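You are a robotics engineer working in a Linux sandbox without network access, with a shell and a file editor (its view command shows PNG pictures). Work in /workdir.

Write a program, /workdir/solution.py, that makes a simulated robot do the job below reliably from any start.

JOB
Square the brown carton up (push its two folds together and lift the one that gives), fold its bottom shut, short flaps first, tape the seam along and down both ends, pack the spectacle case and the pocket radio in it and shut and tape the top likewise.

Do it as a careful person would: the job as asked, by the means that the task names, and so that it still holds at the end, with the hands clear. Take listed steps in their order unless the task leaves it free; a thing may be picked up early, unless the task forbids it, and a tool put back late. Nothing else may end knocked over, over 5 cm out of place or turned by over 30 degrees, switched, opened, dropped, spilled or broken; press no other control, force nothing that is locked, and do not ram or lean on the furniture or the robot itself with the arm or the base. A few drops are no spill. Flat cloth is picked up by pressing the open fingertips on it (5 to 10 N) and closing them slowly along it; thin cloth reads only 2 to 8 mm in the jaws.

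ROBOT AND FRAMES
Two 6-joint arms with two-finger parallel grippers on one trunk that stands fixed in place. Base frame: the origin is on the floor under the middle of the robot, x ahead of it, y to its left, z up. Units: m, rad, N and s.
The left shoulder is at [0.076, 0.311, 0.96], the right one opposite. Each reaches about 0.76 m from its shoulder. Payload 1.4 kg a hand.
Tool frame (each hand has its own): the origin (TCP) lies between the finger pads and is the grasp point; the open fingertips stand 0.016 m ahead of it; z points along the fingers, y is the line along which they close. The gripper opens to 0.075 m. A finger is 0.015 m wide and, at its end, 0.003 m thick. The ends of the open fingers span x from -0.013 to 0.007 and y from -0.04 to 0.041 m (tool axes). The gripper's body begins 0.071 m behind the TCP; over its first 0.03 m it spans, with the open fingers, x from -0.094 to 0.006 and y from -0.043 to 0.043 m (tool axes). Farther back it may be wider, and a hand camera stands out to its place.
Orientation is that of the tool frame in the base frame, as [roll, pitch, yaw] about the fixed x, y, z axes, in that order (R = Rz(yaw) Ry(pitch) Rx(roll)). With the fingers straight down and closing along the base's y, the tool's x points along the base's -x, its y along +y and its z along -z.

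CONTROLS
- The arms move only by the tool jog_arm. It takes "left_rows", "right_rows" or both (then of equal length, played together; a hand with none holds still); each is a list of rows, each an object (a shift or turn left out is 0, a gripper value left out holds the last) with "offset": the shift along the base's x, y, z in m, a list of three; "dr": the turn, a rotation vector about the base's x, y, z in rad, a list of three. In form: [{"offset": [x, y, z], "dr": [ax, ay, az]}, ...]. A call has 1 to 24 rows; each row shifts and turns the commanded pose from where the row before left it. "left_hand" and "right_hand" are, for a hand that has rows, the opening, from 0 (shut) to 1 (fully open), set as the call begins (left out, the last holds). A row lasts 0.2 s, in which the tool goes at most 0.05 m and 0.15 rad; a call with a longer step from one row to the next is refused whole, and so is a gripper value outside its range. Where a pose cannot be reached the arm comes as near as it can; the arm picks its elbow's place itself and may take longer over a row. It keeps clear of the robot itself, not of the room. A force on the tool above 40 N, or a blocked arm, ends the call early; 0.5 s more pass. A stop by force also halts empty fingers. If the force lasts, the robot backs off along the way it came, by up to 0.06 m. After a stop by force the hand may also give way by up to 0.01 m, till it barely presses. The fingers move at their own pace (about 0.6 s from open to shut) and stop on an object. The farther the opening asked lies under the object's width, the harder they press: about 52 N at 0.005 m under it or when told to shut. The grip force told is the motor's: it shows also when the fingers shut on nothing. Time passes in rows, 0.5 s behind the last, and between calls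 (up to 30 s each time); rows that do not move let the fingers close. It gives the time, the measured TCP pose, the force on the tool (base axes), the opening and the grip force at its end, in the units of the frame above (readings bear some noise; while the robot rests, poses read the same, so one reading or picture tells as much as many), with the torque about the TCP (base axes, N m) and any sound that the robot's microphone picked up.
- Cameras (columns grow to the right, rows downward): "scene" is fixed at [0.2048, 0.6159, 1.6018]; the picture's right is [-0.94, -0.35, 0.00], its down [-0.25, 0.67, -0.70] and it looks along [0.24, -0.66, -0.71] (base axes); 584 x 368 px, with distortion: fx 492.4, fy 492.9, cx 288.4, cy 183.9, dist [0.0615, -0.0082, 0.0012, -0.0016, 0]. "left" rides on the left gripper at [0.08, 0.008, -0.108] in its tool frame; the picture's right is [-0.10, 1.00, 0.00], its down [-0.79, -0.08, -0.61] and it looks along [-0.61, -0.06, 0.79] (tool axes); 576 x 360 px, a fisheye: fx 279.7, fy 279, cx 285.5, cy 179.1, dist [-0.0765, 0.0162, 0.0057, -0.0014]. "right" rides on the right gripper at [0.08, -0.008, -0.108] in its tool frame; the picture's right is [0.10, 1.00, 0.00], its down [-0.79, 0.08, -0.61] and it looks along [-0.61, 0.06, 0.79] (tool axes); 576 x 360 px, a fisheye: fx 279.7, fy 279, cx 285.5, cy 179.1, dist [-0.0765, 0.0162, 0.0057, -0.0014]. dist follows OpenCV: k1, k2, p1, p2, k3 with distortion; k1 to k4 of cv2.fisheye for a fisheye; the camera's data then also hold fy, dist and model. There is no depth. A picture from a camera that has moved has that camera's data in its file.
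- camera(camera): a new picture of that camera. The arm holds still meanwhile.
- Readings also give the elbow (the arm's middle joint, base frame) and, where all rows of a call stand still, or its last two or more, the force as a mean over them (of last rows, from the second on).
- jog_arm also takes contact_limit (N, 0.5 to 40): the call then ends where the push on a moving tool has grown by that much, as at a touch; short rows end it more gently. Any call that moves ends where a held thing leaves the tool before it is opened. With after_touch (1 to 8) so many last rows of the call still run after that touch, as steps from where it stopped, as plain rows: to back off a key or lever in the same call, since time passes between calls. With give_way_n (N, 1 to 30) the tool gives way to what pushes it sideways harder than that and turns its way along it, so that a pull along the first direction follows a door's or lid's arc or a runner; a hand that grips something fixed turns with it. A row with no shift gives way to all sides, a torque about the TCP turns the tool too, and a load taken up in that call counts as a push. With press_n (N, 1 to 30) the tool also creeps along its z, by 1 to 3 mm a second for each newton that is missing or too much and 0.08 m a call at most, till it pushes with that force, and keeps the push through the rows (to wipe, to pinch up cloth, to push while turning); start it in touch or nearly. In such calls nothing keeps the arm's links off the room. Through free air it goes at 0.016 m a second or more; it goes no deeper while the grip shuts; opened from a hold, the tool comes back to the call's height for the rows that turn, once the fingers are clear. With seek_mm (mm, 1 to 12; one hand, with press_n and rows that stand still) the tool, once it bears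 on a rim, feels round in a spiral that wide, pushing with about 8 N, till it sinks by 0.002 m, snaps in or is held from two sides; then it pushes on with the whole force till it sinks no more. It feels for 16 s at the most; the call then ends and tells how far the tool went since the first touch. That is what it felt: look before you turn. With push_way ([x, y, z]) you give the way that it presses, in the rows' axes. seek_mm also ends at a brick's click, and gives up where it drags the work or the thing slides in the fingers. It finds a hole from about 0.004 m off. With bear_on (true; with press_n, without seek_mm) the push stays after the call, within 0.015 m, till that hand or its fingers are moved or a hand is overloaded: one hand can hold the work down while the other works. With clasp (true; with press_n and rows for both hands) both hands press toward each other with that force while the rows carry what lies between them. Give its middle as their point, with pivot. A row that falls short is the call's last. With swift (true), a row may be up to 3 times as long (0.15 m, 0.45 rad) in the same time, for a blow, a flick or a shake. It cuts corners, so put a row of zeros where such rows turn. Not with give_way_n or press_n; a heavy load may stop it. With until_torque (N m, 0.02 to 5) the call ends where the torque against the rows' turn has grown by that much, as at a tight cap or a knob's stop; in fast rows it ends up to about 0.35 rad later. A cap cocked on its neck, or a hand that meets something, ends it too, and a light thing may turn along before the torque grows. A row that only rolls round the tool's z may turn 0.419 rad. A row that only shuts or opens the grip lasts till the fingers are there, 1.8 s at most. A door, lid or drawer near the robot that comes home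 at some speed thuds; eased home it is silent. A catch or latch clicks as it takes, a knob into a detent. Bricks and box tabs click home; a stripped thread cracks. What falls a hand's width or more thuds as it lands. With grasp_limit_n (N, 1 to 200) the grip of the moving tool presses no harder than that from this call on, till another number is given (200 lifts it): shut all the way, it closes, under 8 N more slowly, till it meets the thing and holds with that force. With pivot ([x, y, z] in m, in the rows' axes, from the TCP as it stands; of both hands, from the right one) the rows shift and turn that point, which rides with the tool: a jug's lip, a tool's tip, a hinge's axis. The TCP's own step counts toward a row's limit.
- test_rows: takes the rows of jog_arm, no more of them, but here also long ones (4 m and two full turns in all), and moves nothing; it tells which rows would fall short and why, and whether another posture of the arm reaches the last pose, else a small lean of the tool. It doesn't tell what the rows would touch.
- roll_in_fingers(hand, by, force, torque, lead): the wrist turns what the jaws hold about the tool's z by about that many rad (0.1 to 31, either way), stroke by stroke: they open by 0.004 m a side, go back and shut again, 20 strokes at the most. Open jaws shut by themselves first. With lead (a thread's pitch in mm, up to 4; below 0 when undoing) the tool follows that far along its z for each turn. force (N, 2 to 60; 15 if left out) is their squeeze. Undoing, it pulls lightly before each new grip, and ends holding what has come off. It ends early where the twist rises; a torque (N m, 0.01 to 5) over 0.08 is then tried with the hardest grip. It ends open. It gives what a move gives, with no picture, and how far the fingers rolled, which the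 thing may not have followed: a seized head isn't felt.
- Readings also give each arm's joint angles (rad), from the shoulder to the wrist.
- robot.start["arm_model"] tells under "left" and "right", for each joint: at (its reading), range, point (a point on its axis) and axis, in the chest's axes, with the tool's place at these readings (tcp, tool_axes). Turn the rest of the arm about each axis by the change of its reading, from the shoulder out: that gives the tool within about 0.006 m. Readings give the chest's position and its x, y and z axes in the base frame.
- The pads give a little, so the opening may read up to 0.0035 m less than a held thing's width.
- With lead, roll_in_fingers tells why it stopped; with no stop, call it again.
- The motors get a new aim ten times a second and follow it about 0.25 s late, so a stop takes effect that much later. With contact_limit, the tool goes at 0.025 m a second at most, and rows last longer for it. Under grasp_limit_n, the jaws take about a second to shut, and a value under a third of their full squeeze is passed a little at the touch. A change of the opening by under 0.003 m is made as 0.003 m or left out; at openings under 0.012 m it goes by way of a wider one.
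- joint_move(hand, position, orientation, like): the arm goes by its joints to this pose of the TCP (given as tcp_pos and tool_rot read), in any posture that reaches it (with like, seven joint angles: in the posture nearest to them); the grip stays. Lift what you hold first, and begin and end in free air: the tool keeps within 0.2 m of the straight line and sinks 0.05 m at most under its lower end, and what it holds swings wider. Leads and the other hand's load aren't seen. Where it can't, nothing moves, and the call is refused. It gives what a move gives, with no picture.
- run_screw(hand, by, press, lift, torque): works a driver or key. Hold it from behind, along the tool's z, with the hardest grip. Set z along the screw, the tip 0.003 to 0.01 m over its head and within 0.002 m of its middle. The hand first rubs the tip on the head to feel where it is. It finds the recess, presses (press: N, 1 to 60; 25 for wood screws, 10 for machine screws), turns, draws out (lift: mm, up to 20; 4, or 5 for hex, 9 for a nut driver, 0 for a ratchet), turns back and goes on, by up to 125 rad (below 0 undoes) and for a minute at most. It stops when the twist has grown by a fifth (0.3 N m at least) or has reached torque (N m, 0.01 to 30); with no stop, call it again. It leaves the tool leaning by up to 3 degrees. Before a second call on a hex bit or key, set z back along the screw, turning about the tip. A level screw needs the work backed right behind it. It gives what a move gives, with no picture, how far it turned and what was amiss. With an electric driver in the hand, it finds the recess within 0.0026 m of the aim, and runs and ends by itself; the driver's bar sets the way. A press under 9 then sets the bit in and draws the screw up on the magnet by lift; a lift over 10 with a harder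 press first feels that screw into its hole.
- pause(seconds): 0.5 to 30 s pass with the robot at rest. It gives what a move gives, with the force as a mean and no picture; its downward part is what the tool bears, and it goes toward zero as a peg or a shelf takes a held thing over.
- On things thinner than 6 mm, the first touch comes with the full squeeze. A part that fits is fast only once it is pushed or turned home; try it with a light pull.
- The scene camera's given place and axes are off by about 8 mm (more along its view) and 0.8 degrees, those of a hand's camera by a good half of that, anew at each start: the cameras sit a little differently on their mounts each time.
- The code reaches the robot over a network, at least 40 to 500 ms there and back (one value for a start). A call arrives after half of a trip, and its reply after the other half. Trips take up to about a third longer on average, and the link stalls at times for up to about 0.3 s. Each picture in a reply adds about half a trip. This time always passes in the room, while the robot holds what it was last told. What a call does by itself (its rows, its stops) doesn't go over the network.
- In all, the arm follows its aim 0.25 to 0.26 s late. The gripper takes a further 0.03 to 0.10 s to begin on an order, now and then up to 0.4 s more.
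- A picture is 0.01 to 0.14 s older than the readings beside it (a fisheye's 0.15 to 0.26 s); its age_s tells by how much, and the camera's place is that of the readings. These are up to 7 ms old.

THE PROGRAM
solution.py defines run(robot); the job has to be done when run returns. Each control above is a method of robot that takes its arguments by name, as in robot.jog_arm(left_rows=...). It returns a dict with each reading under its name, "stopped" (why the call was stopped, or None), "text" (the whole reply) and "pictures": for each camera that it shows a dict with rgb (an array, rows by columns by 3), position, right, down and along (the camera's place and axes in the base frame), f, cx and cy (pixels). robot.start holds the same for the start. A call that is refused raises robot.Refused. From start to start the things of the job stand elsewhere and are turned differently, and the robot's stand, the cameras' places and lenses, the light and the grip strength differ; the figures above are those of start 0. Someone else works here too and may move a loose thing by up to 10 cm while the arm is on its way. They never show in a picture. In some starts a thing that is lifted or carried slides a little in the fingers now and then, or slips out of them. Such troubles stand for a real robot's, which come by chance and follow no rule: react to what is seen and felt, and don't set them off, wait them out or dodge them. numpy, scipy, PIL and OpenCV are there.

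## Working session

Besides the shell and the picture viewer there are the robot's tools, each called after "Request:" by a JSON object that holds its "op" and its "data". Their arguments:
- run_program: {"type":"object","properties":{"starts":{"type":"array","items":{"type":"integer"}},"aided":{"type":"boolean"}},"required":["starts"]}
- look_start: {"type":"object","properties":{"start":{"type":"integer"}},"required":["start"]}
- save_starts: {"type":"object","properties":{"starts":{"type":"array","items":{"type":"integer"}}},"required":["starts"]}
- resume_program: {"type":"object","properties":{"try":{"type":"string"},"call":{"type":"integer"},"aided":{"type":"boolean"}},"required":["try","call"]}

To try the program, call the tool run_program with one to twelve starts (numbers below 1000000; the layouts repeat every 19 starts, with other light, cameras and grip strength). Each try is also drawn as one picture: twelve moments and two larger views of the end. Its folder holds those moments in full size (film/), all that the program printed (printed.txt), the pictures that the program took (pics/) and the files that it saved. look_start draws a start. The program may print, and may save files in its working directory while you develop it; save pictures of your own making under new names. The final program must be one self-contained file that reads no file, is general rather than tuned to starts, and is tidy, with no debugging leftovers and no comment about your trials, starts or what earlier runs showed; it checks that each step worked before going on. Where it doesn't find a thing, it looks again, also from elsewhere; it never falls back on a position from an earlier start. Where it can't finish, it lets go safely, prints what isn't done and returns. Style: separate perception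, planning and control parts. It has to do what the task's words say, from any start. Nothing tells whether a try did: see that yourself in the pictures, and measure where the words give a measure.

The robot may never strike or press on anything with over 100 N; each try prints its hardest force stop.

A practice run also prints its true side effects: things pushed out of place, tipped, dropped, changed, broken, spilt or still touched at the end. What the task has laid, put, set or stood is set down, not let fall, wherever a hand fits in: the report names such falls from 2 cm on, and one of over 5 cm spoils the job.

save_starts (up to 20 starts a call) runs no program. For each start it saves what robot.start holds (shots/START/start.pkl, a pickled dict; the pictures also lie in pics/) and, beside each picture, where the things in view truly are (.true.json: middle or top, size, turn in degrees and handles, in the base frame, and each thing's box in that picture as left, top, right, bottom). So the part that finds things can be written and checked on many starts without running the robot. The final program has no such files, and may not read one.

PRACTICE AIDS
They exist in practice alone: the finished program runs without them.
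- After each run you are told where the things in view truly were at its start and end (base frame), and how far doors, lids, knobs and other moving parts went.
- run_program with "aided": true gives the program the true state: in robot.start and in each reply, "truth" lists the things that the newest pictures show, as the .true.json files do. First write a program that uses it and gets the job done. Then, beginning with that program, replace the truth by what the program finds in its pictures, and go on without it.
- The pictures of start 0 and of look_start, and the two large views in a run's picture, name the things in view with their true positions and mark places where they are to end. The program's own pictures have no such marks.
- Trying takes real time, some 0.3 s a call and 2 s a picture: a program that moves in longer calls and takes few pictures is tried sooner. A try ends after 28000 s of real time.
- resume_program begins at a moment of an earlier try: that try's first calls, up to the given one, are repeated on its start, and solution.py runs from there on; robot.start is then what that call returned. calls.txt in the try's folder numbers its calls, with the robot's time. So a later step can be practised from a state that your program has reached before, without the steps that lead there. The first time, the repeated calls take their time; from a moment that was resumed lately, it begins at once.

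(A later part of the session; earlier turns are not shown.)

```bash
cd /workdir && cat dev/src/1_*.py dev/src/2_*.py dev/src/3_*.py
```

```text
"""Squares up a flat carton, tapes its bottom shut, packs it and tapes its top shut, with two arms.

Lengths are in metres, forces in newtons; angles are in degrees unless they belong to a joint or a rotation vector.
The parts, in order: geometry, the robot's model, the things' models, perception, planning, control, skills, the job.
"""
from collections import namedtuple
from dataclasses import dataclass, field, replace

import cv2
import numpy as np
from scipy.spatial.transform import Rotation


class Trouble(Exception):
    """A step did not come out as it should."""


class Halted(Trouble):
    """The robot ended a move early."""


# ======================================================================================================================
# Geometry
# ======================================================================================================================
UP = np.array([0.0, 0.0, 1.0])
ZERO = np.zeros(3)
TABLE = 0.735
Box = namedtuple('Box', 'centre axes half')


def norm(v):
    return np.linalg.norm(v, axis=-1)


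def unit(v):
    return np.asarray(v, float) / (norm(v)[..., None] + 1e-12)


def cos(degrees):
    return np.cos(np.radians(degrees))


def sin(degrees):
    return np.sin(np.radians(degrees))


def wrap(degrees, period=360):
    return (degrees + period / 2) % period - period / 2


def heading(degrees):
    return np.array([cos(degrees), sin(degrees), 0.0])


def bearing(v):
    return np.degrees(np.arctan2(v[1], v[0]))


def about(axis, radians):
    """Rotation matrices about the x (0), y (1) or z (2) axis."""
    radians = np.asarray(radians, float)
    i, j = (axis + 1) % 3, (axis + 2) % 3
    m = np.zeros(radians.shape + (3, 3))
    m[..., axis, axis] = 1
    m[..., i, i] = m[..., j, j] = np.cos(radians)
    m[..., j, i] = np.sin(radians)
    m[..., i, j] = -m[..., j, i]
    return m


def yawed(degrees):
    return about(2, np.radians(degrees))


def turned(vector):
    """Rotation matrices of rotation vectors."""
    vector = np.array(vector, float)
    return Rotation.from_rotvec(vector.reshape(-1, 3)).as_matrix().reshape(vector.shape + (3,))


def turn_between(a, b):
    return Rotation.from_matrix(b @ np.swapaxes(a, -1, -2)).as_rotvec()


def frame(z, x):
    """The axes whose z is given and whose x is as near to the given one as can be."""
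    z = unit(z)
    y = unit(np.cross(z, x))
    return np.stack([np.cross(y, z), y, z], -1)


def tool(yaw, tilt, roll=0):
    """Tool axes: fingers down, then rolled about themselves and swung out by tilt toward the heading yaw."""
    return yawed(yaw) @ about(1, -np.radians(tilt)) @ yawed(roll) @ np.diag([-1.0, 1.0, -1.0])


def span(low, high):
    return Box(np.add(low, high) / 2, np.eye(3), np.subtract(high, low) / 2)


def placed(boxes, origin, axes):
    return [Box(origin + axes @ b.centre, axes @ b.axes, b.half) for b in boxes]


def box_distance(points, boxes):
    """Signed distance from each point to the nearest box."""
    nearest = np.full(points.shape[:-1], 9.0)
    for box in boxes:
        d = np.abs((points - box.centre) @ box.axes) - box.half
        nearest = np.minimum(nearest, norm(np.maximum(d, 0)) + np.minimum(d.max(-1), 0))
    return nearest


def plan_distance(a, b):
    """How far two boxes lie apart as seen from above; below 0 by how much they overlap."""
    ways = np.vstack([a.axes.T, b.axes.T]) * [1, 1, 0]
    ways = unit(ways[norm(ways) > 0.5])
    return (np.abs(ways @ (a.centre - b.centre)) - np.abs(ways @ a.axes) @ a.half - np.abs(ways @ b.axes) @ b.half).max()


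def sphere_distance(points, spheres):
    """Distance from each point to the nearest sphere; a sphere is a row x, y, z, radius."""
    centres = spheres[:, :3]
    squares = (points ** 2).sum(-1)[..., None] - 2 * points @ centres.T + (centres ** 2).sum(-1)
    return (np.sqrt(np.maximum(squares, 0)) - spheres[:, 3]).min(-1)


def maximise(score, start, spread, count=64, rounds=8):
    """Cross-entropy search; score takes rows of parameters. Gives the best score and its parameters."""
    rng = np.random.default_rng(0)
    mean, spread = np.array(start, float), np.array(spread, float)
    best = (-np.inf, mean)
    for _ in range(rounds):
        trials = mean + spread * rng.normal(size=(count, len(mean)))
        trials[0] = best[1]
        scores = score(trials)
        elite = np.argsort(-scores)[:count // 8]
        best = (scores[elite[0]], trials[elite[0]])
        mean, spread = trials[elite].mean(0), 0.7 * trials[elite].std(0) + 0.3 * spread
    return best


# ======================================================================================================================
# The robot's model
# ======================================================================================================================
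HANDS = ('left', 'right')
OTHER = {'left': 'right', 'right': 'left'}
SIDES = {'left': -1, 'right': 1}
OPEN = 0.075
TIP = np.array([-0.003, 0.0, 0.016])
TRUNK = span((-0.3, -0.42, 0), (0.15, 0.42, 0.89))


class Arm:
    """Joints: a yaw, three pitches, the wrist's yaw and its roll. At zero the upper arm stands, the rest is level."""
    LOW = np.array([-2.58, -1.536, -1.25, -1.536, -1.5, -2.06])
    HIGH = np.array([2.58, 2.06, 1.483, 1.536, 1.5, 2.06])
    STIFFNESS = np.array([80.0, 80.0, 80.0, 10.0, 10.0, 10.0])
    SHOULDER, UPPER, FORE, WRIST = 0.02, 0.264, np.array([0.245, 0.0, 0.06]), 0.074
    FLANGE = np.array([[0.0, 0.0, 1.0], [0.0, 1.0, 0.0], [-1.0, 0.0, 0.0]])
    TCP = np.array([0.044, 0.0, 0.1663])
    LINK_RADII = np.array([0.036, 0.04, 0.04, 0.045, 0.05])

    def __init__(self, base):
        self.base = np.array(base)

    def chain(self, q):
        """The TCP, the tool's axes, and a point and the direction of each joint's axis."""
        plane = about(2, q[..., 0])
        upper, fore, link = (plane @ about(1, q[..., 1:k].sum(-1)) for k in (2, 3, 4))
        shoulder = self.base + self.SHOULDER * plane[..., 0]
        elbow = shoulder + self.UPPER * upper[..., 2]
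        wrist = elbow + fore @ self.FORE
        flange = wrist + self.WRIST * link[..., 0]
        axes = link @ about(2, q[..., 4]) @ about(0, q[..., 5]) @ self.FLANGE
        points = np.stack([0 * shoulder + self.base, shoulder, elbow, wrist, flange, flange], -2)
        ways = np.stack([plane[..., 2], plane[..., 1], plane[..., 1], plane[..., 1], link[..., 2], axes[..., 2]], -2)
        return flange + axes @ self.TCP, axes, points, ways

    def pose(self, q):
        return self.chain(q)[:2]

    def solve(self, tcp, axes):
        """The joint angles for a pose, and by how much they stay within their ranges."""
        flange = tcp - axes @ self.TCP - self.base
        yaw = np.arctan2(flange[..., 1], flange[..., 0])
        m = about(2, -yaw) @ axes @ self.FLANGE.T
        pitch = np.arctan2(-m[..., 2, 0], m[..., 0, 0])
        out = norm(flange[..., :2]) - self.SHOULDER - self.WRIST * np.cos(pitch)
        up = flange[..., 2] + self.WRIST * np.sin(pitch)
        a, b, c = self.UPPER, norm(self.FORE), np.hypot(out, up)
        bend = np.arccos(np.clip((c * c - a * a - b * b) / (2 * a * b), -1, 1))
        shoulder = np.arctan2(out, up) - np.arctan2(b * np.sin(bend), a + b * np.cos(bend))
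        elbow = bend - np.pi / 2 + np.arctan2(self.FORE[2], self.FORE[0])
        q = np.stack([yaw, shoulder, elbow, wrap(pitch - shoulder - elbow, 2 * np.pi),
                      np.arcsin(np.clip(m[..., 1, 0], -1, 1)), np.arctan2(-m[..., 1, 2], m[..., 1, 1])], -1)
        return q, np.minimum(np.minimum(q - self.LOW, self.HIGH - q).min(-1), 10 * (a + b - c))

    def lead(self, q, at, force):
        """How far the joints' aims must lie ahead of q for the tool's point `at` to push with a force."""
        tcp, axes, points, ways = self.chain(q)
        return np.cross(ways, (tcp + axes @ at)[..., None, :] - points) @ force / self.STIFFNESS

    def spheres(self, q, hand):
        """Spheres round the hand (given in its own frame) and the links, in the base frame."""
        tcp, axes, points, ways = self.chain(q)
        elbow, wrist = points[..., 2, :], points[..., 3, :]
        motor = points[..., 4, :] + 0.055 * ways[..., 4, :]
        links = np.stack([motor] + [wrist + (elbow - wrist) * t for t in np.linspace(0, 1, 4)], -2)
        centres = np.concatenate([tcp[..., None, :] + hand[:, :3] @ np.swapaxes(axes, -1, -2), links], -2)
        radii = np.broadcast_to(np.r_[hand[:, 3], self.LINK_RADII][:, None], centres.shape[:-1] + (1,))
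        return np.concatenate([centres, radii], -1)


ARMS = {'left': Arm((0.06, 0.3, 0.96)), 'right': Arm((0.06, -0.3, 0.96))}


def read_pose(reading, hand):
    return np.array(reading[hand + '_tcp_pos']), Rotation.from_euler('xyz', reading[hand + '_tool_rot']).as_matrix()


def read_joints(reading, hand):
    return ARMS[hand].solve(*read_pose(reading, hand))[0]


def hand_spheres(gap):
    """Spheres that fill the wedge-shaped fingers, the gripper's body and the camera on its stalk."""
    fingers = ((0.0, (-0.022, 0.003), 0.002, 0.003), (-0.02, (-0.043, -0.02, 0.002), 0.005, 0.005),
               (-0.04, (-0.065, -0.035, 0.0), 0.009, 0.008), (-0.058, (-0.083, -0.045, -0.007), 0.015, 0.014))
    spheres = [(x, side * (gap / 2 + y), z, r) for z, xs, y, r in fingers for x in xs for side in (-1, 1)]
    spheres += [(x, y, -0.085, 0.016) for x in (-0.08, -0.045, -0.008) for y in (-0.033, 0, 0.033)]
    spheres += [(-0.044, 0, z, 0.034) for z in (-0.12, -0.15, -0.18)]
    return np.array(spheres + [(0.09, 0, -0.118, 0.018), (0.06, 0, -0.12, 0.008), (0.03, 0, -0.12, 0.008)])


def tip_toward(axes, way):
    """The point of the shut fingertips that first meets a surface lying in that direction."""
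    return TIP + np.array([0.005, 0.002, 0]) * np.clip(way @ axes / 0.25, -1, 1)


def camera_mount(hand):
    """The hand camera's place and its axes (right, down, along) in the tool frame."""
    side = SIDES[hand]
    return np.array([0.08, -0.008 * side, -0.108]), frame([-0.61, 0.06 * side, 0.79], [0.1 * side, 1, 0])


# ======================================================================================================================
# The things' models
# ======================================================================================================================
CARD = 0.0033
HALF_LENGTH, HALF_WIDTH, HALF_HEIGHT, FLAP = 0.11, 0.075, 0.0456, 0.0764
END, SIDE, RIM = HALF_LENGTH + CARD, HALF_WIDTH + CARD, HALF_HEIGHT + CARD
LEFT, RIGHT, NEAR, FAR = range(4)
OUTWARD = np.array([(-1.0, 0, 0), (1.0, 0, 0), (0, -1.0, 0), (0, 1.0, 0)])
HINGE_HEIGHT = np.array([0.0416, 0.0416, HALF_HEIGHT, HALF_HEIGHT])


@dataclass(frozen=True)
class Thing:
    """Something on the table. It is made of boxes (`parts`) with rounded edges and shows in one `colour`.

    `leeway` is how far each of its parameters may be off. `probes` are points in its own level frame, each set with
    the colour that it shows.
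    """
    x: float
    y: float
    yaw: float

    rounding = 0.0
    leeway = (0.05, 0.05, 20.0)

    @property
    def place(self):
        return np.array([self.x, self.y, 0.0])

    @property
    def along(self):
        return heading(self.yaw)

    @property
    def across(self):
        return heading(self.yaw + 90)

    @property
    def axes(self):
        return yawed(self.yaw)

    def at(self, place, yaw):
        return replace(self, x=place[0], y=place[1], yaw=yaw)

    def toward(self, other, share):
        return self.at(self.place + share * (other.place - self.place), self.yaw + share * (other.yaw - self.yaw))

    def apart(self, other):
        """How far the other lies from this one, a degree of turn counting as two millimetres."""
        return np.hypot(norm(other.place - self.place), 0.002 * (other.yaw - self.yaw))

    def varied(self, by):
        return replace(self, x=self.x + by[0], y=self.y + by[1], yaw=self.yaw + by[2])

    def hull(self):
        return self.parts()


def lattice(xs, ys, z):
    return np.array([(x, y, z) for x in xs for y in ys])


def ring(half_x, half_y, z):
    return np.vstack([lattice(np.linspace(-half_x, half_x, 7), (-half_y, half_y), z),
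                      lattice((-half_x, half_x), np.linspace(-half_y, half_y, 6)[1:-1], z)])


@dataclass(frozen=True)
class Carton(Thing):
    """The carton, standing or lying on a long wall with one mouth toward the robot.

    Its x axis runs along it to the right, its z axis out of the upper (or near) mouth. `corner` is the angle between
    its walls, `flaps` are the angles by which the flaps of that mouth are folded in, `shut` tells of the other mouth.
    """
    lying: bool = True
    corner: float = 90.0
    flaps: tuple = (0.0, 0.0, 0.0, 0.0)
    shut: bool = False

    name, colour = 'carton', 'brown'

    @property
    def leeway(self):
        corner = 0.1 if self.shut else 12.0 if self.lying and self.corner > 6 else 2.0
        return (0.05, 0.05, 20.0, corner) + (1.0 if self.lying else 10.0,) * 4

    def varied(self, by):
        return replace(super().varied(by), corner=self.corner + by[3], flaps=tuple(np.add(self.flaps, by[4:])))

    def probes(self):
        corners = lattice((-0.85, 0, 0.85), (-0.88, 0, 0.88), 0)
        return [(np.vstack([b.centre + corners * b.half @ b.axes.T for b in self.at(ZERO, 0).parts()]), 'brown')]

    @property
    def axes(self):
        return yawed(self.yaw) @ about(0, np.pi / 2 * self.lying)

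    @property
    def depth(self):
        """From the middle to the lower (or far) end."""
        return RIM if self.shut else HALF_HEIGHT + FLAP

    @property
    def centre(self):
        standing = CARD + HALF_WIDTH * sin(self.corner) if self.lying else self.depth
        return self.place + (TABLE + standing) * UP

    @property
    def top(self):
        return self.centre + RIM * UP

    def folded(self, angles):
        """The carton with some of its flaps, given by wall, at other angles."""
        return replace(self, flaps=tuple(angles.get(wall, angle) for wall, angle in enumerate(self.flaps)))

    def hinge(self, wall):
        """The middle of a wall's inner face and that face's outward normal, in the carton's own frame."""
        slant = np.array([cos(self.corner), sin(self.corner), 0.0])
        if wall in (NEAR, FAR):
            return OUTWARD[wall][1] * HALF_WIDTH * slant, OUTWARD[wall]
        return OUTWARD[wall] * HALF_LENGTH, OUTWARD[wall][0] * np.cross(slant, UP)

    def flap(self, wall, angle, mouth=1):
        """A flap's hinge, its direction from there and its outer face's normal, in the carton's own frame."""
        middle, out = self.hinge(wall)
        way = mouth * UP * cos(angle) - out * sin(angle)
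        return middle + mouth * HINGE_HEIGHT[wall] * UP, way, out * cos(angle) + mouth * UP * sin(angle)

    def on_flap(self, wall, angle, reach, side=0.0):
        """A point on a flap's outer face, `reach` from the hinge and `side` along it, and the face's normal."""
        hinge, way, normal = self.flap(wall, angle)
        point = hinge + reach * way + CARD * normal + side * np.array([wall >= NEAR, wall < NEAR, 0])
        return self.centre + self.axes @ point, self.axes @ normal

    def parts(self):
        boxes = []
        for wall in range(4):
            middle, out = self.hinge(wall)
            half = HALF_WIDTH if wall < NEAR else HALF_LENGTH
            boxes.append(Box(middle + out * CARD / 2, frame(out, UP), np.array([HINGE_HEIGHT[wall], half, CARD / 2])))
            for mouth, angle in ((1, self.flaps[wall]), (-1, 90 * self.shut)):
                hinge, way, normal = self.flap(wall, angle, mouth)
                boxes.append(Box(hinge + way * FLAP / 2 + normal * CARD / 2, frame(normal, way),
                                 np.array([FLAP / 2, half - 0.002, CARD / 2])))
        return placed(boxes, self.centre, self.axes)

    def hull(self):
        rise = HALF_HEIGHT + CARD + FLAP * max(cos(min(self.flaps)), 0)
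        half = np.array([END + HALF_WIDTH * abs(cos(self.corner)), HALF_WIDTH * sin(self.corner) + CARD,
                         (rise + self.depth) / 2])
        return placed([Box((rise - self.depth) / 2 * UP, np.eye(3), half)], self.centre, self.axes)


@dataclass(frozen=True)
class Item(Thing):
    """A block-shaped thing that stands on a surface at height `base`; its x axis is its long one."""
    base: float = TABLE + 0.004
    lean: float = 0.0

    WEIGHT, MASS_CENTRE = 1.2, ZERO

    @property
    def centre(self):
        return self.place + (self.base + self.half[2]) * UP

    @property
    def axes(self):
        return yawed(self.yaw) @ about(0, np.radians(self.lean))

    @classmethod
    def own_spheres(cls):
        length, width, height = cls.half
        radius = min(width, height)
        corners = np.vstack([lattice(np.linspace(-1, 1, 4), (-1, 1), z) for z in (-1, 1)]) * np.subtract(cls.half, radius)
        return np.unique(np.column_stack([corners, np.full(len(corners), radius)]), axis=0)

    def parts(self):
        return [Box(self.centre, self.axes, np.array(self.half))]

    def probes(self):
        top = lattice(np.linspace(-0.88, 0.88, 9), (-0.6, 0, 0.6), 2) * self.half
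        return [(top + (self.base - 0.4 * self.rounding) * UP, self.colour)]


class Case(Item):
    name, colour, half, rounding, width = 'spectacle case', 'red', (0.075, 0.026, 0.018), 0.0115, 0.052


class Radio(Item):
    name, colour, half, rounding, width = 'pocket radio', 'blue', (0.05, 0.015, 0.0285), 0.004, 0.03


class Tray(Thing):
    name = 'tray'

    def parts(self):
        return [Box(self.place + (TABLE + 0.007) * UP, yawed(self.yaw), np.array([0.11, 0.08, 0.007]))]

    def probes(self):
        return [(ring(0.103, 0.073, TABLE + 0.01), 'dark'), (ring(0.123, 0.093, TABLE + 0.005), 'table')]


class Leaflet(Thing):
    """The folded sheet that stands behind the work like a tent; its origin is the middle of its front foot."""
    name = 'leaflet'

    def parts(self):
        face = Box(np.array([0, 0.052, TABLE + 0.131]), about(0, np.radians(-20)), np.array([0.21, 0.004, 0.141]))
        return placed([face, span((-0.21, 0.09, TABLE), (0.21, 0.193, TABLE + 0.265))], self.place, yawed(self.yaw))

    def probes(self):
        def on_face(xs, rises):
            return np.array([(x, 0.364 * rise, TABLE + rise) for x in xs for rise in rises])

        margin = [on_face(np.linspace(-0.2, 0.2, 11), [0.008]), on_face((-0.202, 0.202), np.linspace(0.03, 0.24, 6))]
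        drawings = on_face(np.add.outer((-0.145, -0.045, 0.055, 0.155), (-0.01, 0.01)).ravel(), (0.055, 0.07, 0.16, 0.175))
        beside = [lattice(np.linspace(-0.2, 0.2, 11), [-0.015], TABLE), lattice((-0.23, 0.23), (0, 0.04, 0.08), TABLE)]
        return [(np.vstack(margin), 'paper'), (drawings, 'brown'), (np.vstack(beside), 'worktop')]


class Gun(Thing):
    """The tape gun on its side. Its origin is where it is gripped, its x axis runs along the handle to the roller."""
    name, colour, rounding, width = 'tape gun', 'bright', 0.003, 0.022

    HEIGHT, WEIGHT = 0.021, 5.0
    ROLL, ROLL_RADIUS = np.array([0.111, 0.027, 0.009]), 0.053
    ROLLER, ROLLER_RADIUS = np.array([0.216, -0.032, 0.008]), 0.012
    MASS_CENTRE = np.array([0.085, 0.018, 0.008])
    HANDLE = span((-0.079, -0.011, -0.007), (0.043, 0.011, 0.023))

    @property
    def centre(self):
        return self.place + (TABLE + self.HEIGHT) * UP

    @classmethod
    def own_parts(cls):
        """The handle, and the roll as a twelve-sided prism."""
        half = np.array([cls.ROLL_RADIUS * 0.983, cls.ROLL_RADIUS * 0.263 + 0.002, 0.026])
        return [cls.HANDLE] + [Box(cls.ROLL, yawed(a), half) for a in range(0, 180, 30)]

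    @classmethod
    def own_spheres(cls):
        spheres = [(x, 0, z, 0.014) for x in (-0.068, -0.035, 0, 0.035) for z in (-0.004, 0.02)]
        spheres += [(*(cls.ROLL + 0.028 * heading(a)), 0.031) for a in range(0, 360, 60)]
        nose = ((0.216, -0.032), (0.193, -0.012), (0.17, -0.002))
        return np.array(spheres + [(x, y, z, 0.013) for x, y in nose for z in (-0.009, 0.025)])

    def parts(self):
        return placed(self.own_parts(), self.centre, self.axes)

    def probes(self):
        top = self.ROLL + (TABLE + self.HEIGHT + 0.026) * UP
        circle = np.array([heading(a) for a in range(0, 360, 30)])
        handle = lattice(np.linspace(-0.072, 0.036, 8), (-0.005, 0.005), TABLE + self.HEIGHT + 0.018)
        return [(np.vstack([handle, top + 0.022 * circle]), 'red'), (top + 0.044 * circle, 'brown')]

    def hull(self):
        body = [self.HANDLE, Box(self.ROLL, np.eye(3), np.array([0.05, 0.05, 0.029])),
                span((0.14, -0.044, -0.021), (0.228, 0.01, 0.035))]
        return placed(body, self.centre, self.axes)


class World:
    """What is known of the table: the things on it by name, and the x of its front edge."""

    def __init__(self):
        self.things, self.front = {}, None

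    @property
    def carton(self):
        return self.things[Carton.name]

    def put(self, thing):
        self.things[thing.name] = thing

    def obstacles(self, *without):
        return [box for name, thing in self.things.items() if name not in without for box in thing.hull()]

    def surroundings(self, *without):
        """All obstacles but the carton."""
        return self.obstacles(Carton.name, *without)
```

```bash
cd /workdir && cat dev/src/4_*.py
```

```text
# ======================================================================================================================
# Perception
# ======================================================================================================================
def ramp(value, low, high):
    return np.clip((value - low) / (high - low), 0, 1).astype(np.float32)


class View:
    """A picture, sorted into colours, with its camera. `error` is the shift and turn of the camera from its reading.

    `joints` are those read at the arm that carries the camera, `robot` is spheres round both arms.
    """

    def __init__(self, name, picture, joints, robot, tint):
        self.name, self.lens, self.joints = name, picture, joints
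        self.read_place = np.array(picture['position'], float)
        self.read_axes = frame(np.array(picture['along'], float), np.array(picture['right'], float))
        self.error = np.zeros(6)
        red, green, blue = np.moveaxis(np.log(cv2.GaussianBlur(np.float32(picture['rgb']), (0, 0), 0.7) + 4), -1, 0)
        features = np.stack([red - blue, (red + blue) / 2 - green, green], -1)
        self.tint = self.table_tint(features) if tint is None else tint
        warmth, redness, light = np.moveaxis(features - self.tint, -1, 0)
        is_red, smooth = ramp(redness, 0.1, 0.35), cv2.GaussianBlur(warmth, (0, 0), 1.5)
        brown, blue = ramp(warmth, 0.3, 0.7) * (1 - is_red), ramp(warmth, -0.15, -0.55)
        table = ramp(np.abs(smooth), 0.15, 0.09) * ramp(light, -0.9, -0.6) * (1 - is_red)
        grey = np.clip(1 - table - brown - blue - is_red, 0, 1)
        paper = ramp(smooth, 0.08, 0.16) * ramp(warmth, 0.65, 0.5) * ramp(light, -0.25, 0.05)
        self.colours = {'red': is_red, 'blue': blue, 'brown': brown, 'table': table, 'worktop': table + brown,
                        'tape': ramp(warmth, 1.1, 1.35) * (1 - is_red), 'grey': grey, 'paper': paper,
                        'bright': np.maximum(ramp(warmth, 0.5, 1.0), is_red), 'dark': grey * ramp(light, -0.1, -0.4)}
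        rows, columns = np.indices(red.shape)
        within = np.hypot(columns - picture['cx'], rows - picture['cy']) < (278 if name in HANDS else np.inf)
        self.colours['seen'] = cv2.erode(np.float32(within), np.ones((5, 5)), borderValue=0)
        self.colours['clear'] = self.colours['seen'] * (1 - self.shadow_of(robot) * np.float32(grey > 0.4))

    def shadow_of(self, spheres):
        """Where in the picture the spheres may be, given a wide margin."""
        mask = np.zeros(self.lens['rgb'].shape[:2], np.float32)
        rays, radii = spheres[:, :3] - self.read_place, 1.35 * spheres[:, 3] + 0.01
        ahead = (norm(rays) > radii + 0.04) & (unit(rays) @ self.read_axes[:, 2] > 0.35)
        sizes = 1.15 * self.lens['f'] * radii / norm(rays)
        for (column, row), size in zip(self.project(spheres[ahead, :3]), sizes[ahead]):
            cv2.circle(mask, (int(column), int(row)), int(size), 1, -1)
        return mask

    def table_tint(self, features):
        """The features of the table top: of the cooler part of what is seen in front of the robot."""
        x, y = np.meshgrid(np.linspace(0.36, 0.7, 40), np.linspace(-0.7, 0.3, 90))
        seen = sample(features, self.project(np.stack([x, y, 0 * x + TABLE], -1))).reshape(-1, 3)
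        seen = seen[(seen[:, 2] > np.log(50)) & (seen[:, 0] > -0.5)]
        return np.median(seen[seen[:, 0] < np.percentile(seen[:, 0], 8) + 0.08], 0)

    @property
    def place(self):
        return self.read_place + self.error[:3]

    def project(self, points, error=None):
        error = self.error if error is None else error
        ray = (points - self.read_place - error[:3]) @ (turned(error[3:]) @ self.read_axes)
        k, off = self.lens['dist'], norm(ray[..., :2]) + 1e-9
        if self.lens['model'] == 'fisheye':
            angle = np.arctan2(off, ray[..., 2])
            flat = ray[..., :2] * (angle * np.polyval([*k[3::-1], 1], angle ** 2) / off)[..., None]
        else:
            flat = ray[..., :2] / np.maximum(ray[..., 2:], 0.01)
            square = (flat ** 2).sum(-1, keepdims=True)
            decentring = np.array([k[3], k[2]])
            flat = flat * (np.polyval([k[4], k[1], k[0], 1], square) + 2 * (flat @ decentring)[..., None])
            flat = flat + square * decentring
        return flat * [self.lens['f'], self.lens['fy']] + [self.lens['cx'], self.lens['cy']]

    def shade(self, colour, pixels):
        return sample(self.colours[colour], pixels)

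    def hits(self, points, boxes, share=np.inf):
        """Whether the rays toward the points meet a box, within that share of the way to the points."""
        hit = np.zeros(points.shape[:-1], bool)
        for box in boxes:
            start, way = (self.place - box.centre) @ box.axes, (points - self.place) @ box.axes + 1e-12
            a, b = (box.half - start) / way, (-box.half - start) / way
            enter, leave = np.minimum(a, b).max(-1), np.maximum(a, b).min(-1)
            hit |= (enter < leave) & (leave > 0) & (enter < share)
        return hit


def sample(image, pixels):
    pixels = np.asarray(pixels, np.float32)
    flat = np.zeros((-(-pixels.size // 2048) * 1024, 2), np.float32)
    flat[:pixels.size // 2] = pixels.reshape(-1, 2)
    if not len(flat):
        return np.zeros(pixels.shape[:-1] + image.shape[2:])
    values = cv2.remap(image, flat.reshape(-1, 1024, 2), None, cv2.INTER_LINEAR).reshape(len(flat), -1)
    return values[:pixels.size // 2].reshape(pixels.shape[:-1] + image.shape[2:])


def core_of(thing):
    """The boxes that give the thing's shape when they are padded by its rounding."""
    return [Box(box.centre, box.axes, box.half - thing.rounding) for box in thing.parts()]


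def edge_marks(boxes):
    """Points along the boxes' edges, as the number of the box, the place in it (-1 to 1) and the edge's axis."""
    marks = []
    for number, box in enumerate(boxes):
        for axis in range(3):
            count = int(box.half[axis] / 0.004)
            for a, b in ((-1, -1), (-1, 1), (1, -1), (1, 1)):
                marks += [(number, *np.roll([(2 * i + 1) / count - 1, a, b], axis), axis) for i in range(count)]
    marks = np.array(marks)
    return marks[:, 0].astype(int), marks[:, 1:4], marks[:, 4].astype(int)


def mark_points(boxes, numbers, places):
    centres, axes, halves = (np.array(part)[numbers] for part in zip(*boxes))
    return centres + np.einsum('nij,nj->ni', axes, halves * places)


Match = namedtuple('Match', 'marks normals pixels sought')


def match_outline(view, thing, marks, screens, reach):
    """Seeks the thing's outline within `reach` pixels of where the model puts it; the boxes `screens` may hide it."""
    boxes, (numbers, places, edges) = core_of(thing), marks
    points = mark_points(boxes, numbers, places)
    ways = np.array([box.axes for box in boxes])[numbers, :, edges]
    aside = unit(np.cross(ways, points - view.place)) * norm(points - view.place)[:, None] / view.lens['f']
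    aside *= np.where(view.hits(points + 0.3 * aside, boxes), -1, 1)[:, None]
    hit = view.hits(points + np.array([0.3, 2.5, 6, -2.0])[:, None, None] * aside, boxes)
    core, points = view.project(points), points + thing.rounding * unit(aside)
    pixels = view.project(points)
    chosen = np.flatnonzero(~hit[:3].any(0) & hit[3] & (view.shade('seen', pixels) > 0.5))
    chosen = chosen[~view.hits(points[chosen] + 3 * aside[chosen], screens, 0.98)]
    points, pixels, aside = points[chosen], pixels[chosen], aside[chosen]
    normals = unit(view.project(points + 0.001 * ways[chosen]) - pixels) @ np.array([[0, 1.0], [-1, 0]])
    normals *= np.sign(((view.project(points + aside) - pixels) * normals).sum(-1))[:, None]
    steps = np.arange(-reach - 3, reach + 4)
    profile = view.shade(thing.colour, pixels[:, None] + steps[:, None] * normals[:, None])
    windows = np.lib.stride_tricks.sliding_window_view(profile, 7, axis=1)
    fall = windows @ np.array([1, 1, 1, 0, -1, -1, -1]) / 3
    best = np.argmax(fall - 0.25 * np.abs(steps[3:-3]) / reach, axis=1)
    window, fall = windows[np.arange(len(best)), best], fall[np.arange(len(best)), best]
    drops = np.maximum(-np.diff(window), 0) + 1e-6
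    offset = best - reach + drops @ np.arange(-2.5, 3) / drops.sum(-1)
    found = pixels + offset[:, None] * normals
    beyond = found + 4 * normals
    clear = view.shade('clear', beyond) > 0.5
    good = (fall > 0.45) & clear
    return Match(chosen[good], normals[good], (found - pixels + core[chosen])[good], clear.sum())


def mount_shift(hand, views):
    """How far the hand's camera sits off its nominal place, in the tool frame, told by where it sees the open tips."""
    place, axes = camera_mount(hand)
    view, dark = views[0], np.min([view.colours['dark'] for view in views], 0)
    wedge = np.array([(0.002, 0.001, 0.016), (0.002, 0.003, 0.016), (-0.012, 0.004, 0.016), (0.004, 0.001, -0.01),
                      (-0.036, 0.001, -0.01), (-0.036, 0.01, -0.01), (0.004, 0.01, -0.01)])

    def pixels(points, shift=ZERO):
        return view.project(view.place + (points - place - shift) @ axes @ view.read_axes.T)

    slopes, offsets = [np.eye(3) / 0.004], [ZERO]
    for side in (-1, 1):
        finger = (wedge + [0, OPEN / 2, 0]) * [1, side, 1]
        left, top = np.round(pixels(finger[0])).astype(int) - [16, 10]
        outline = cv2.convexHull(np.round((pixels(finger) - [left, top]) * 16).astype(np.int32))
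        pattern = cv2.fillConvexPoly(np.zeros((36, 33), np.uint8), outline, 255, cv2.LINE_AA, 4).astype(np.float32)
        likeness = cv2.matchTemplate(dark[top - 24:top + 60, left - 26:left + 59], pattern, cv2.TM_CCOEFF_NORMED)
        _, best, _, found = cv2.minMaxLoc(likeness)
        if 0.8 < best < 0.995:
            slopes.append(np.array([pixels(finger[0], step) - pixels(finger[0]) for step in np.eye(3) / 1e3]).T * 1e3)
            offsets.append(np.subtract(found, [26, 24]))
    return np.linalg.lstsq(np.vstack(slopes), np.concatenate(offsets), rcond=None)[0]


def likeness(views, probes, poses):
    """For rows of x, y and yaw: how well the probes show their colours, from -0.5 to 1, summed over the views."""
    total = 0
    for points, colour in probes:
        world = points @ np.swapaxes(yawed(poses[:, 2]), 1, 2) + (poses * [1, 1, 0])[:, None]
        for view in views:
            pixels = view.project(world)
            total = total + (1.5 * view.shade(colour, pixels) - 0.5 * view.shade('clear', pixels)).sum(-1)
    return total / sum(len(points) for points, _ in probes)


def search(views, thing, spread):
    """Where about the views show the thing, given the spread of its x, y and yaw; and how well they show it there."""
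    probes, start = thing.probes(), np.array([thing.x, thing.y, thing.yaw])
    poses = start + np.array(spread) * np.random.default_rng(0).uniform(-1, 1, (int(300 + 2e4 * spread[0]), 3))
    poses[0] = start
    scores = likeness(views, probes, poses)
    tops = [maximise(lambda p: likeness(views, probes, p), poses[k], [0.02, 0.02, 12], 48, 6)
            for k in np.argsort(-scores)[:3]]
    score, pose = max(tops, key=lambda top: top[0])
    return (thing.at(pose, pose[2]), score) if score > 1.04 * scores[0] + 0.02 else (thing, scores[0])


def align(view, things):
    """Turns a camera that is not calibrated yet until it roughly sees the things where they are."""
    start = view.error.copy()

    def score(turn):
        view.error = start + np.r_[ZERO, turn]
        return sum(likeness([view], probes, pose)[0] for probes, pose in placed_probes) - 5 * turn @ turn

    placed_probes = [(thing.probes(), np.array([[thing.x, thing.y, thing.yaw]])) for thing in things]
    score(maximise(lambda turns: np.array([score(turn) for turn in turns]), ZERO, [0.035] * 3, 40, 5)[1])


def front_edge(views):
    """The x at which the table's colour begins."""
    xs = np.arange(0.12, 0.5, 0.004)
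    points = lattice(xs, np.linspace(-0.5, 0.1, 40), TABLE).reshape(len(xs), -1, 3)
    cover = sum(view.shade('worktop', view.project(points)).mean(1) for view in views)
    return xs[4 + np.argmax(np.convolve(cover, [1, 1, 1, 1, 0, -1, -1, -1, -1], 'valid'))]


Sighting = namedtuple('Sighting', 'thing agreement doubt')


class Calibration:
    """What the pictures have told of the errors of the readings.

    The state holds, for each arm, the offsets of its six joints and a shift, then the scene camera's shift and turn.
    """
    ARM_SPREAD = [0.01, 0.02, 0.025, 0.05, 0.03, 0.04, 0.004, 0.004, 0.004]
    SPREAD = np.array(2 * ARM_SPREAD + [0.01] * 3 + [0.012] * 3)
    WOBBLE = np.array([0.002] * 3 + [0.007] * 3)

    def __init__(self):
        self.state, self.covariance = np.zeros(24), np.diag(self.SPREAD ** 2)
        self.mount = {hand: ZERO for hand in HANDS}

    def offsets(self, hand):
        return np.split(self.state[9 * HANDS.index(hand):][:9], [6])

    def camera_errors(self, view, states):
        if view.name not in HANDS:
            return states[:, 18:]
        arm, own = ARMS[view.name], states[:, 9 * HANDS.index(view.name):]
        (tcp, axes), (true_tcp, true_axes) = arm.pose(view.joints), arm.pose(view.joints + own[:, :6])
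        place = true_tcp + own[:, 6:9] + true_axes @ ((view.read_place - tcp) @ axes + self.mount[view.name])
        return np.hstack([place - view.read_place, turn_between(axes, true_axes)])

    def correct(self, view):
        view.error = self.camera_errors(view, self.state[None])[0]
        return view

    def fit(self, views, things, screens, reaches=(10, 7, 5, 3, 3)):
        """Fits things and cameras to the outlines together, and learns from it if they agree. Gives the sightings."""
        spreads = [self.WOBBLE * (1 if view.name in HANDS else 0.1) for view in views] + [t.leeway for t in things]
        ends = np.cumsum([24] + [len(spread) for spread in spreads])
        slots = [slice(a, b) for a, b in zip(ends, ends[1:])]
        prior = np.diag(np.r_[np.zeros(24), np.concatenate(spreads) ** -2.0])
        prior[:24, :24] = np.linalg.inv(self.covariance)
        marks = [edge_marks(core_of(thing)) for thing in things]
        x = np.zeros(ends[-1])
        for view, slot in zip(views, slots):
            x[slot] = view.error - self.camera_errors(view, self.state[None])[0]
        for reach in reaches:
            fitted = [thing.varied(x[slot]) for thing, slot in zip(things, slots[len(views):])]
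            slopes, misses, sizes, owners, sought = self.linearise(views, fitted, marks, screens, slots, x, reach)
            step = 0 * x
            for _ in range(4):
                weights = 1 / (1 + ((misses + slopes @ step) / (reach / 3)) ** 2) / sizes ** 2
                information = slopes.T @ (slopes * weights[:, None]) + prior
                step = -np.linalg.solve(information, slopes.T @ (weights * misses) + prior @ x)
            x, misses = x + step, misses + slopes @ step
        covariance = np.linalg.inv(information)
        sightings = []
        for number, (thing, slot) in enumerate(zip(things, slots[len(views):])):
            agreement = np.sum((owners == number) & (np.abs(misses) < 1.5 + 0.3 * sizes)) / (sought[number] + 4)
            sightings.append(Sighting(thing.varied(x[slot]), agreement, np.sqrt(np.trace(covariance[slot, slot][:2, :2]))))
        if sightings[0].agreement > 0.7:
            self.state = self.state + x[:24]
            self.covariance = 0.97 * covariance[:24, :24] + 0.03 * np.diag(self.SPREAD ** 2) / 4
        return sightings

    def linearise(self, views, things, marks, screens, slots, x, reach):
        """For all outline points that are found: the slopes of their misses, the misses, their scatter and owners."""
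        rows, sought = [], np.zeros(len(things))
        shapes = [[core_of(thing.varied(step * 1e-3)) for step in np.diag(thing.leeway)] for thing in things]
        for view, view_slot in zip(views, slots):
            errors = self.camera_errors(view, self.state + x[:24] + np.vstack([np.zeros(24), 1e-5 * np.eye(24)]))
            view.error = errors[0] + x[view_slot]
            for number, (thing, (numbers, places, _), slot) in enumerate(zip(things, marks, slots[len(views):])):
                others = screens + [box for other in things if other is not thing for box in other.hull()]
                match = match_outline(view, thing, marks[number], others, reach)
                sought[number] += match.sought

                def miss(boxes, error=0):
                    points = mark_points(boxes, numbers[match.marks], places[match.marks])
                    return ((view.project(points, view.error + error) - match.pixels) * match.normals).sum(-1)

                core = core_of(thing)
                here, slopes = miss(core), np.zeros((len(match.marks), len(x)))
                slopes[:, view_slot] = np.array([miss(core, step) - here for step in 1e-5 * np.eye(6)]).T / 1e-5
                slopes[:, :24] = slopes[:, view_slot] @ (errors[1:] - errors[0]).T / 1e-5
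                slopes[:, slot] = np.array([miss(boxes) - here for boxes in shapes[number]]).T * 1e3 / thing.leeway
                size = 2 * np.hypot(0.6, 0.001 * view.lens['f'] / norm(thing.centre - view.place))
                rows.append((slopes, here, 0 * here + size, 0 * here + number))
        return *(np.concatenate(part) for part in zip(*rows)), sought
```

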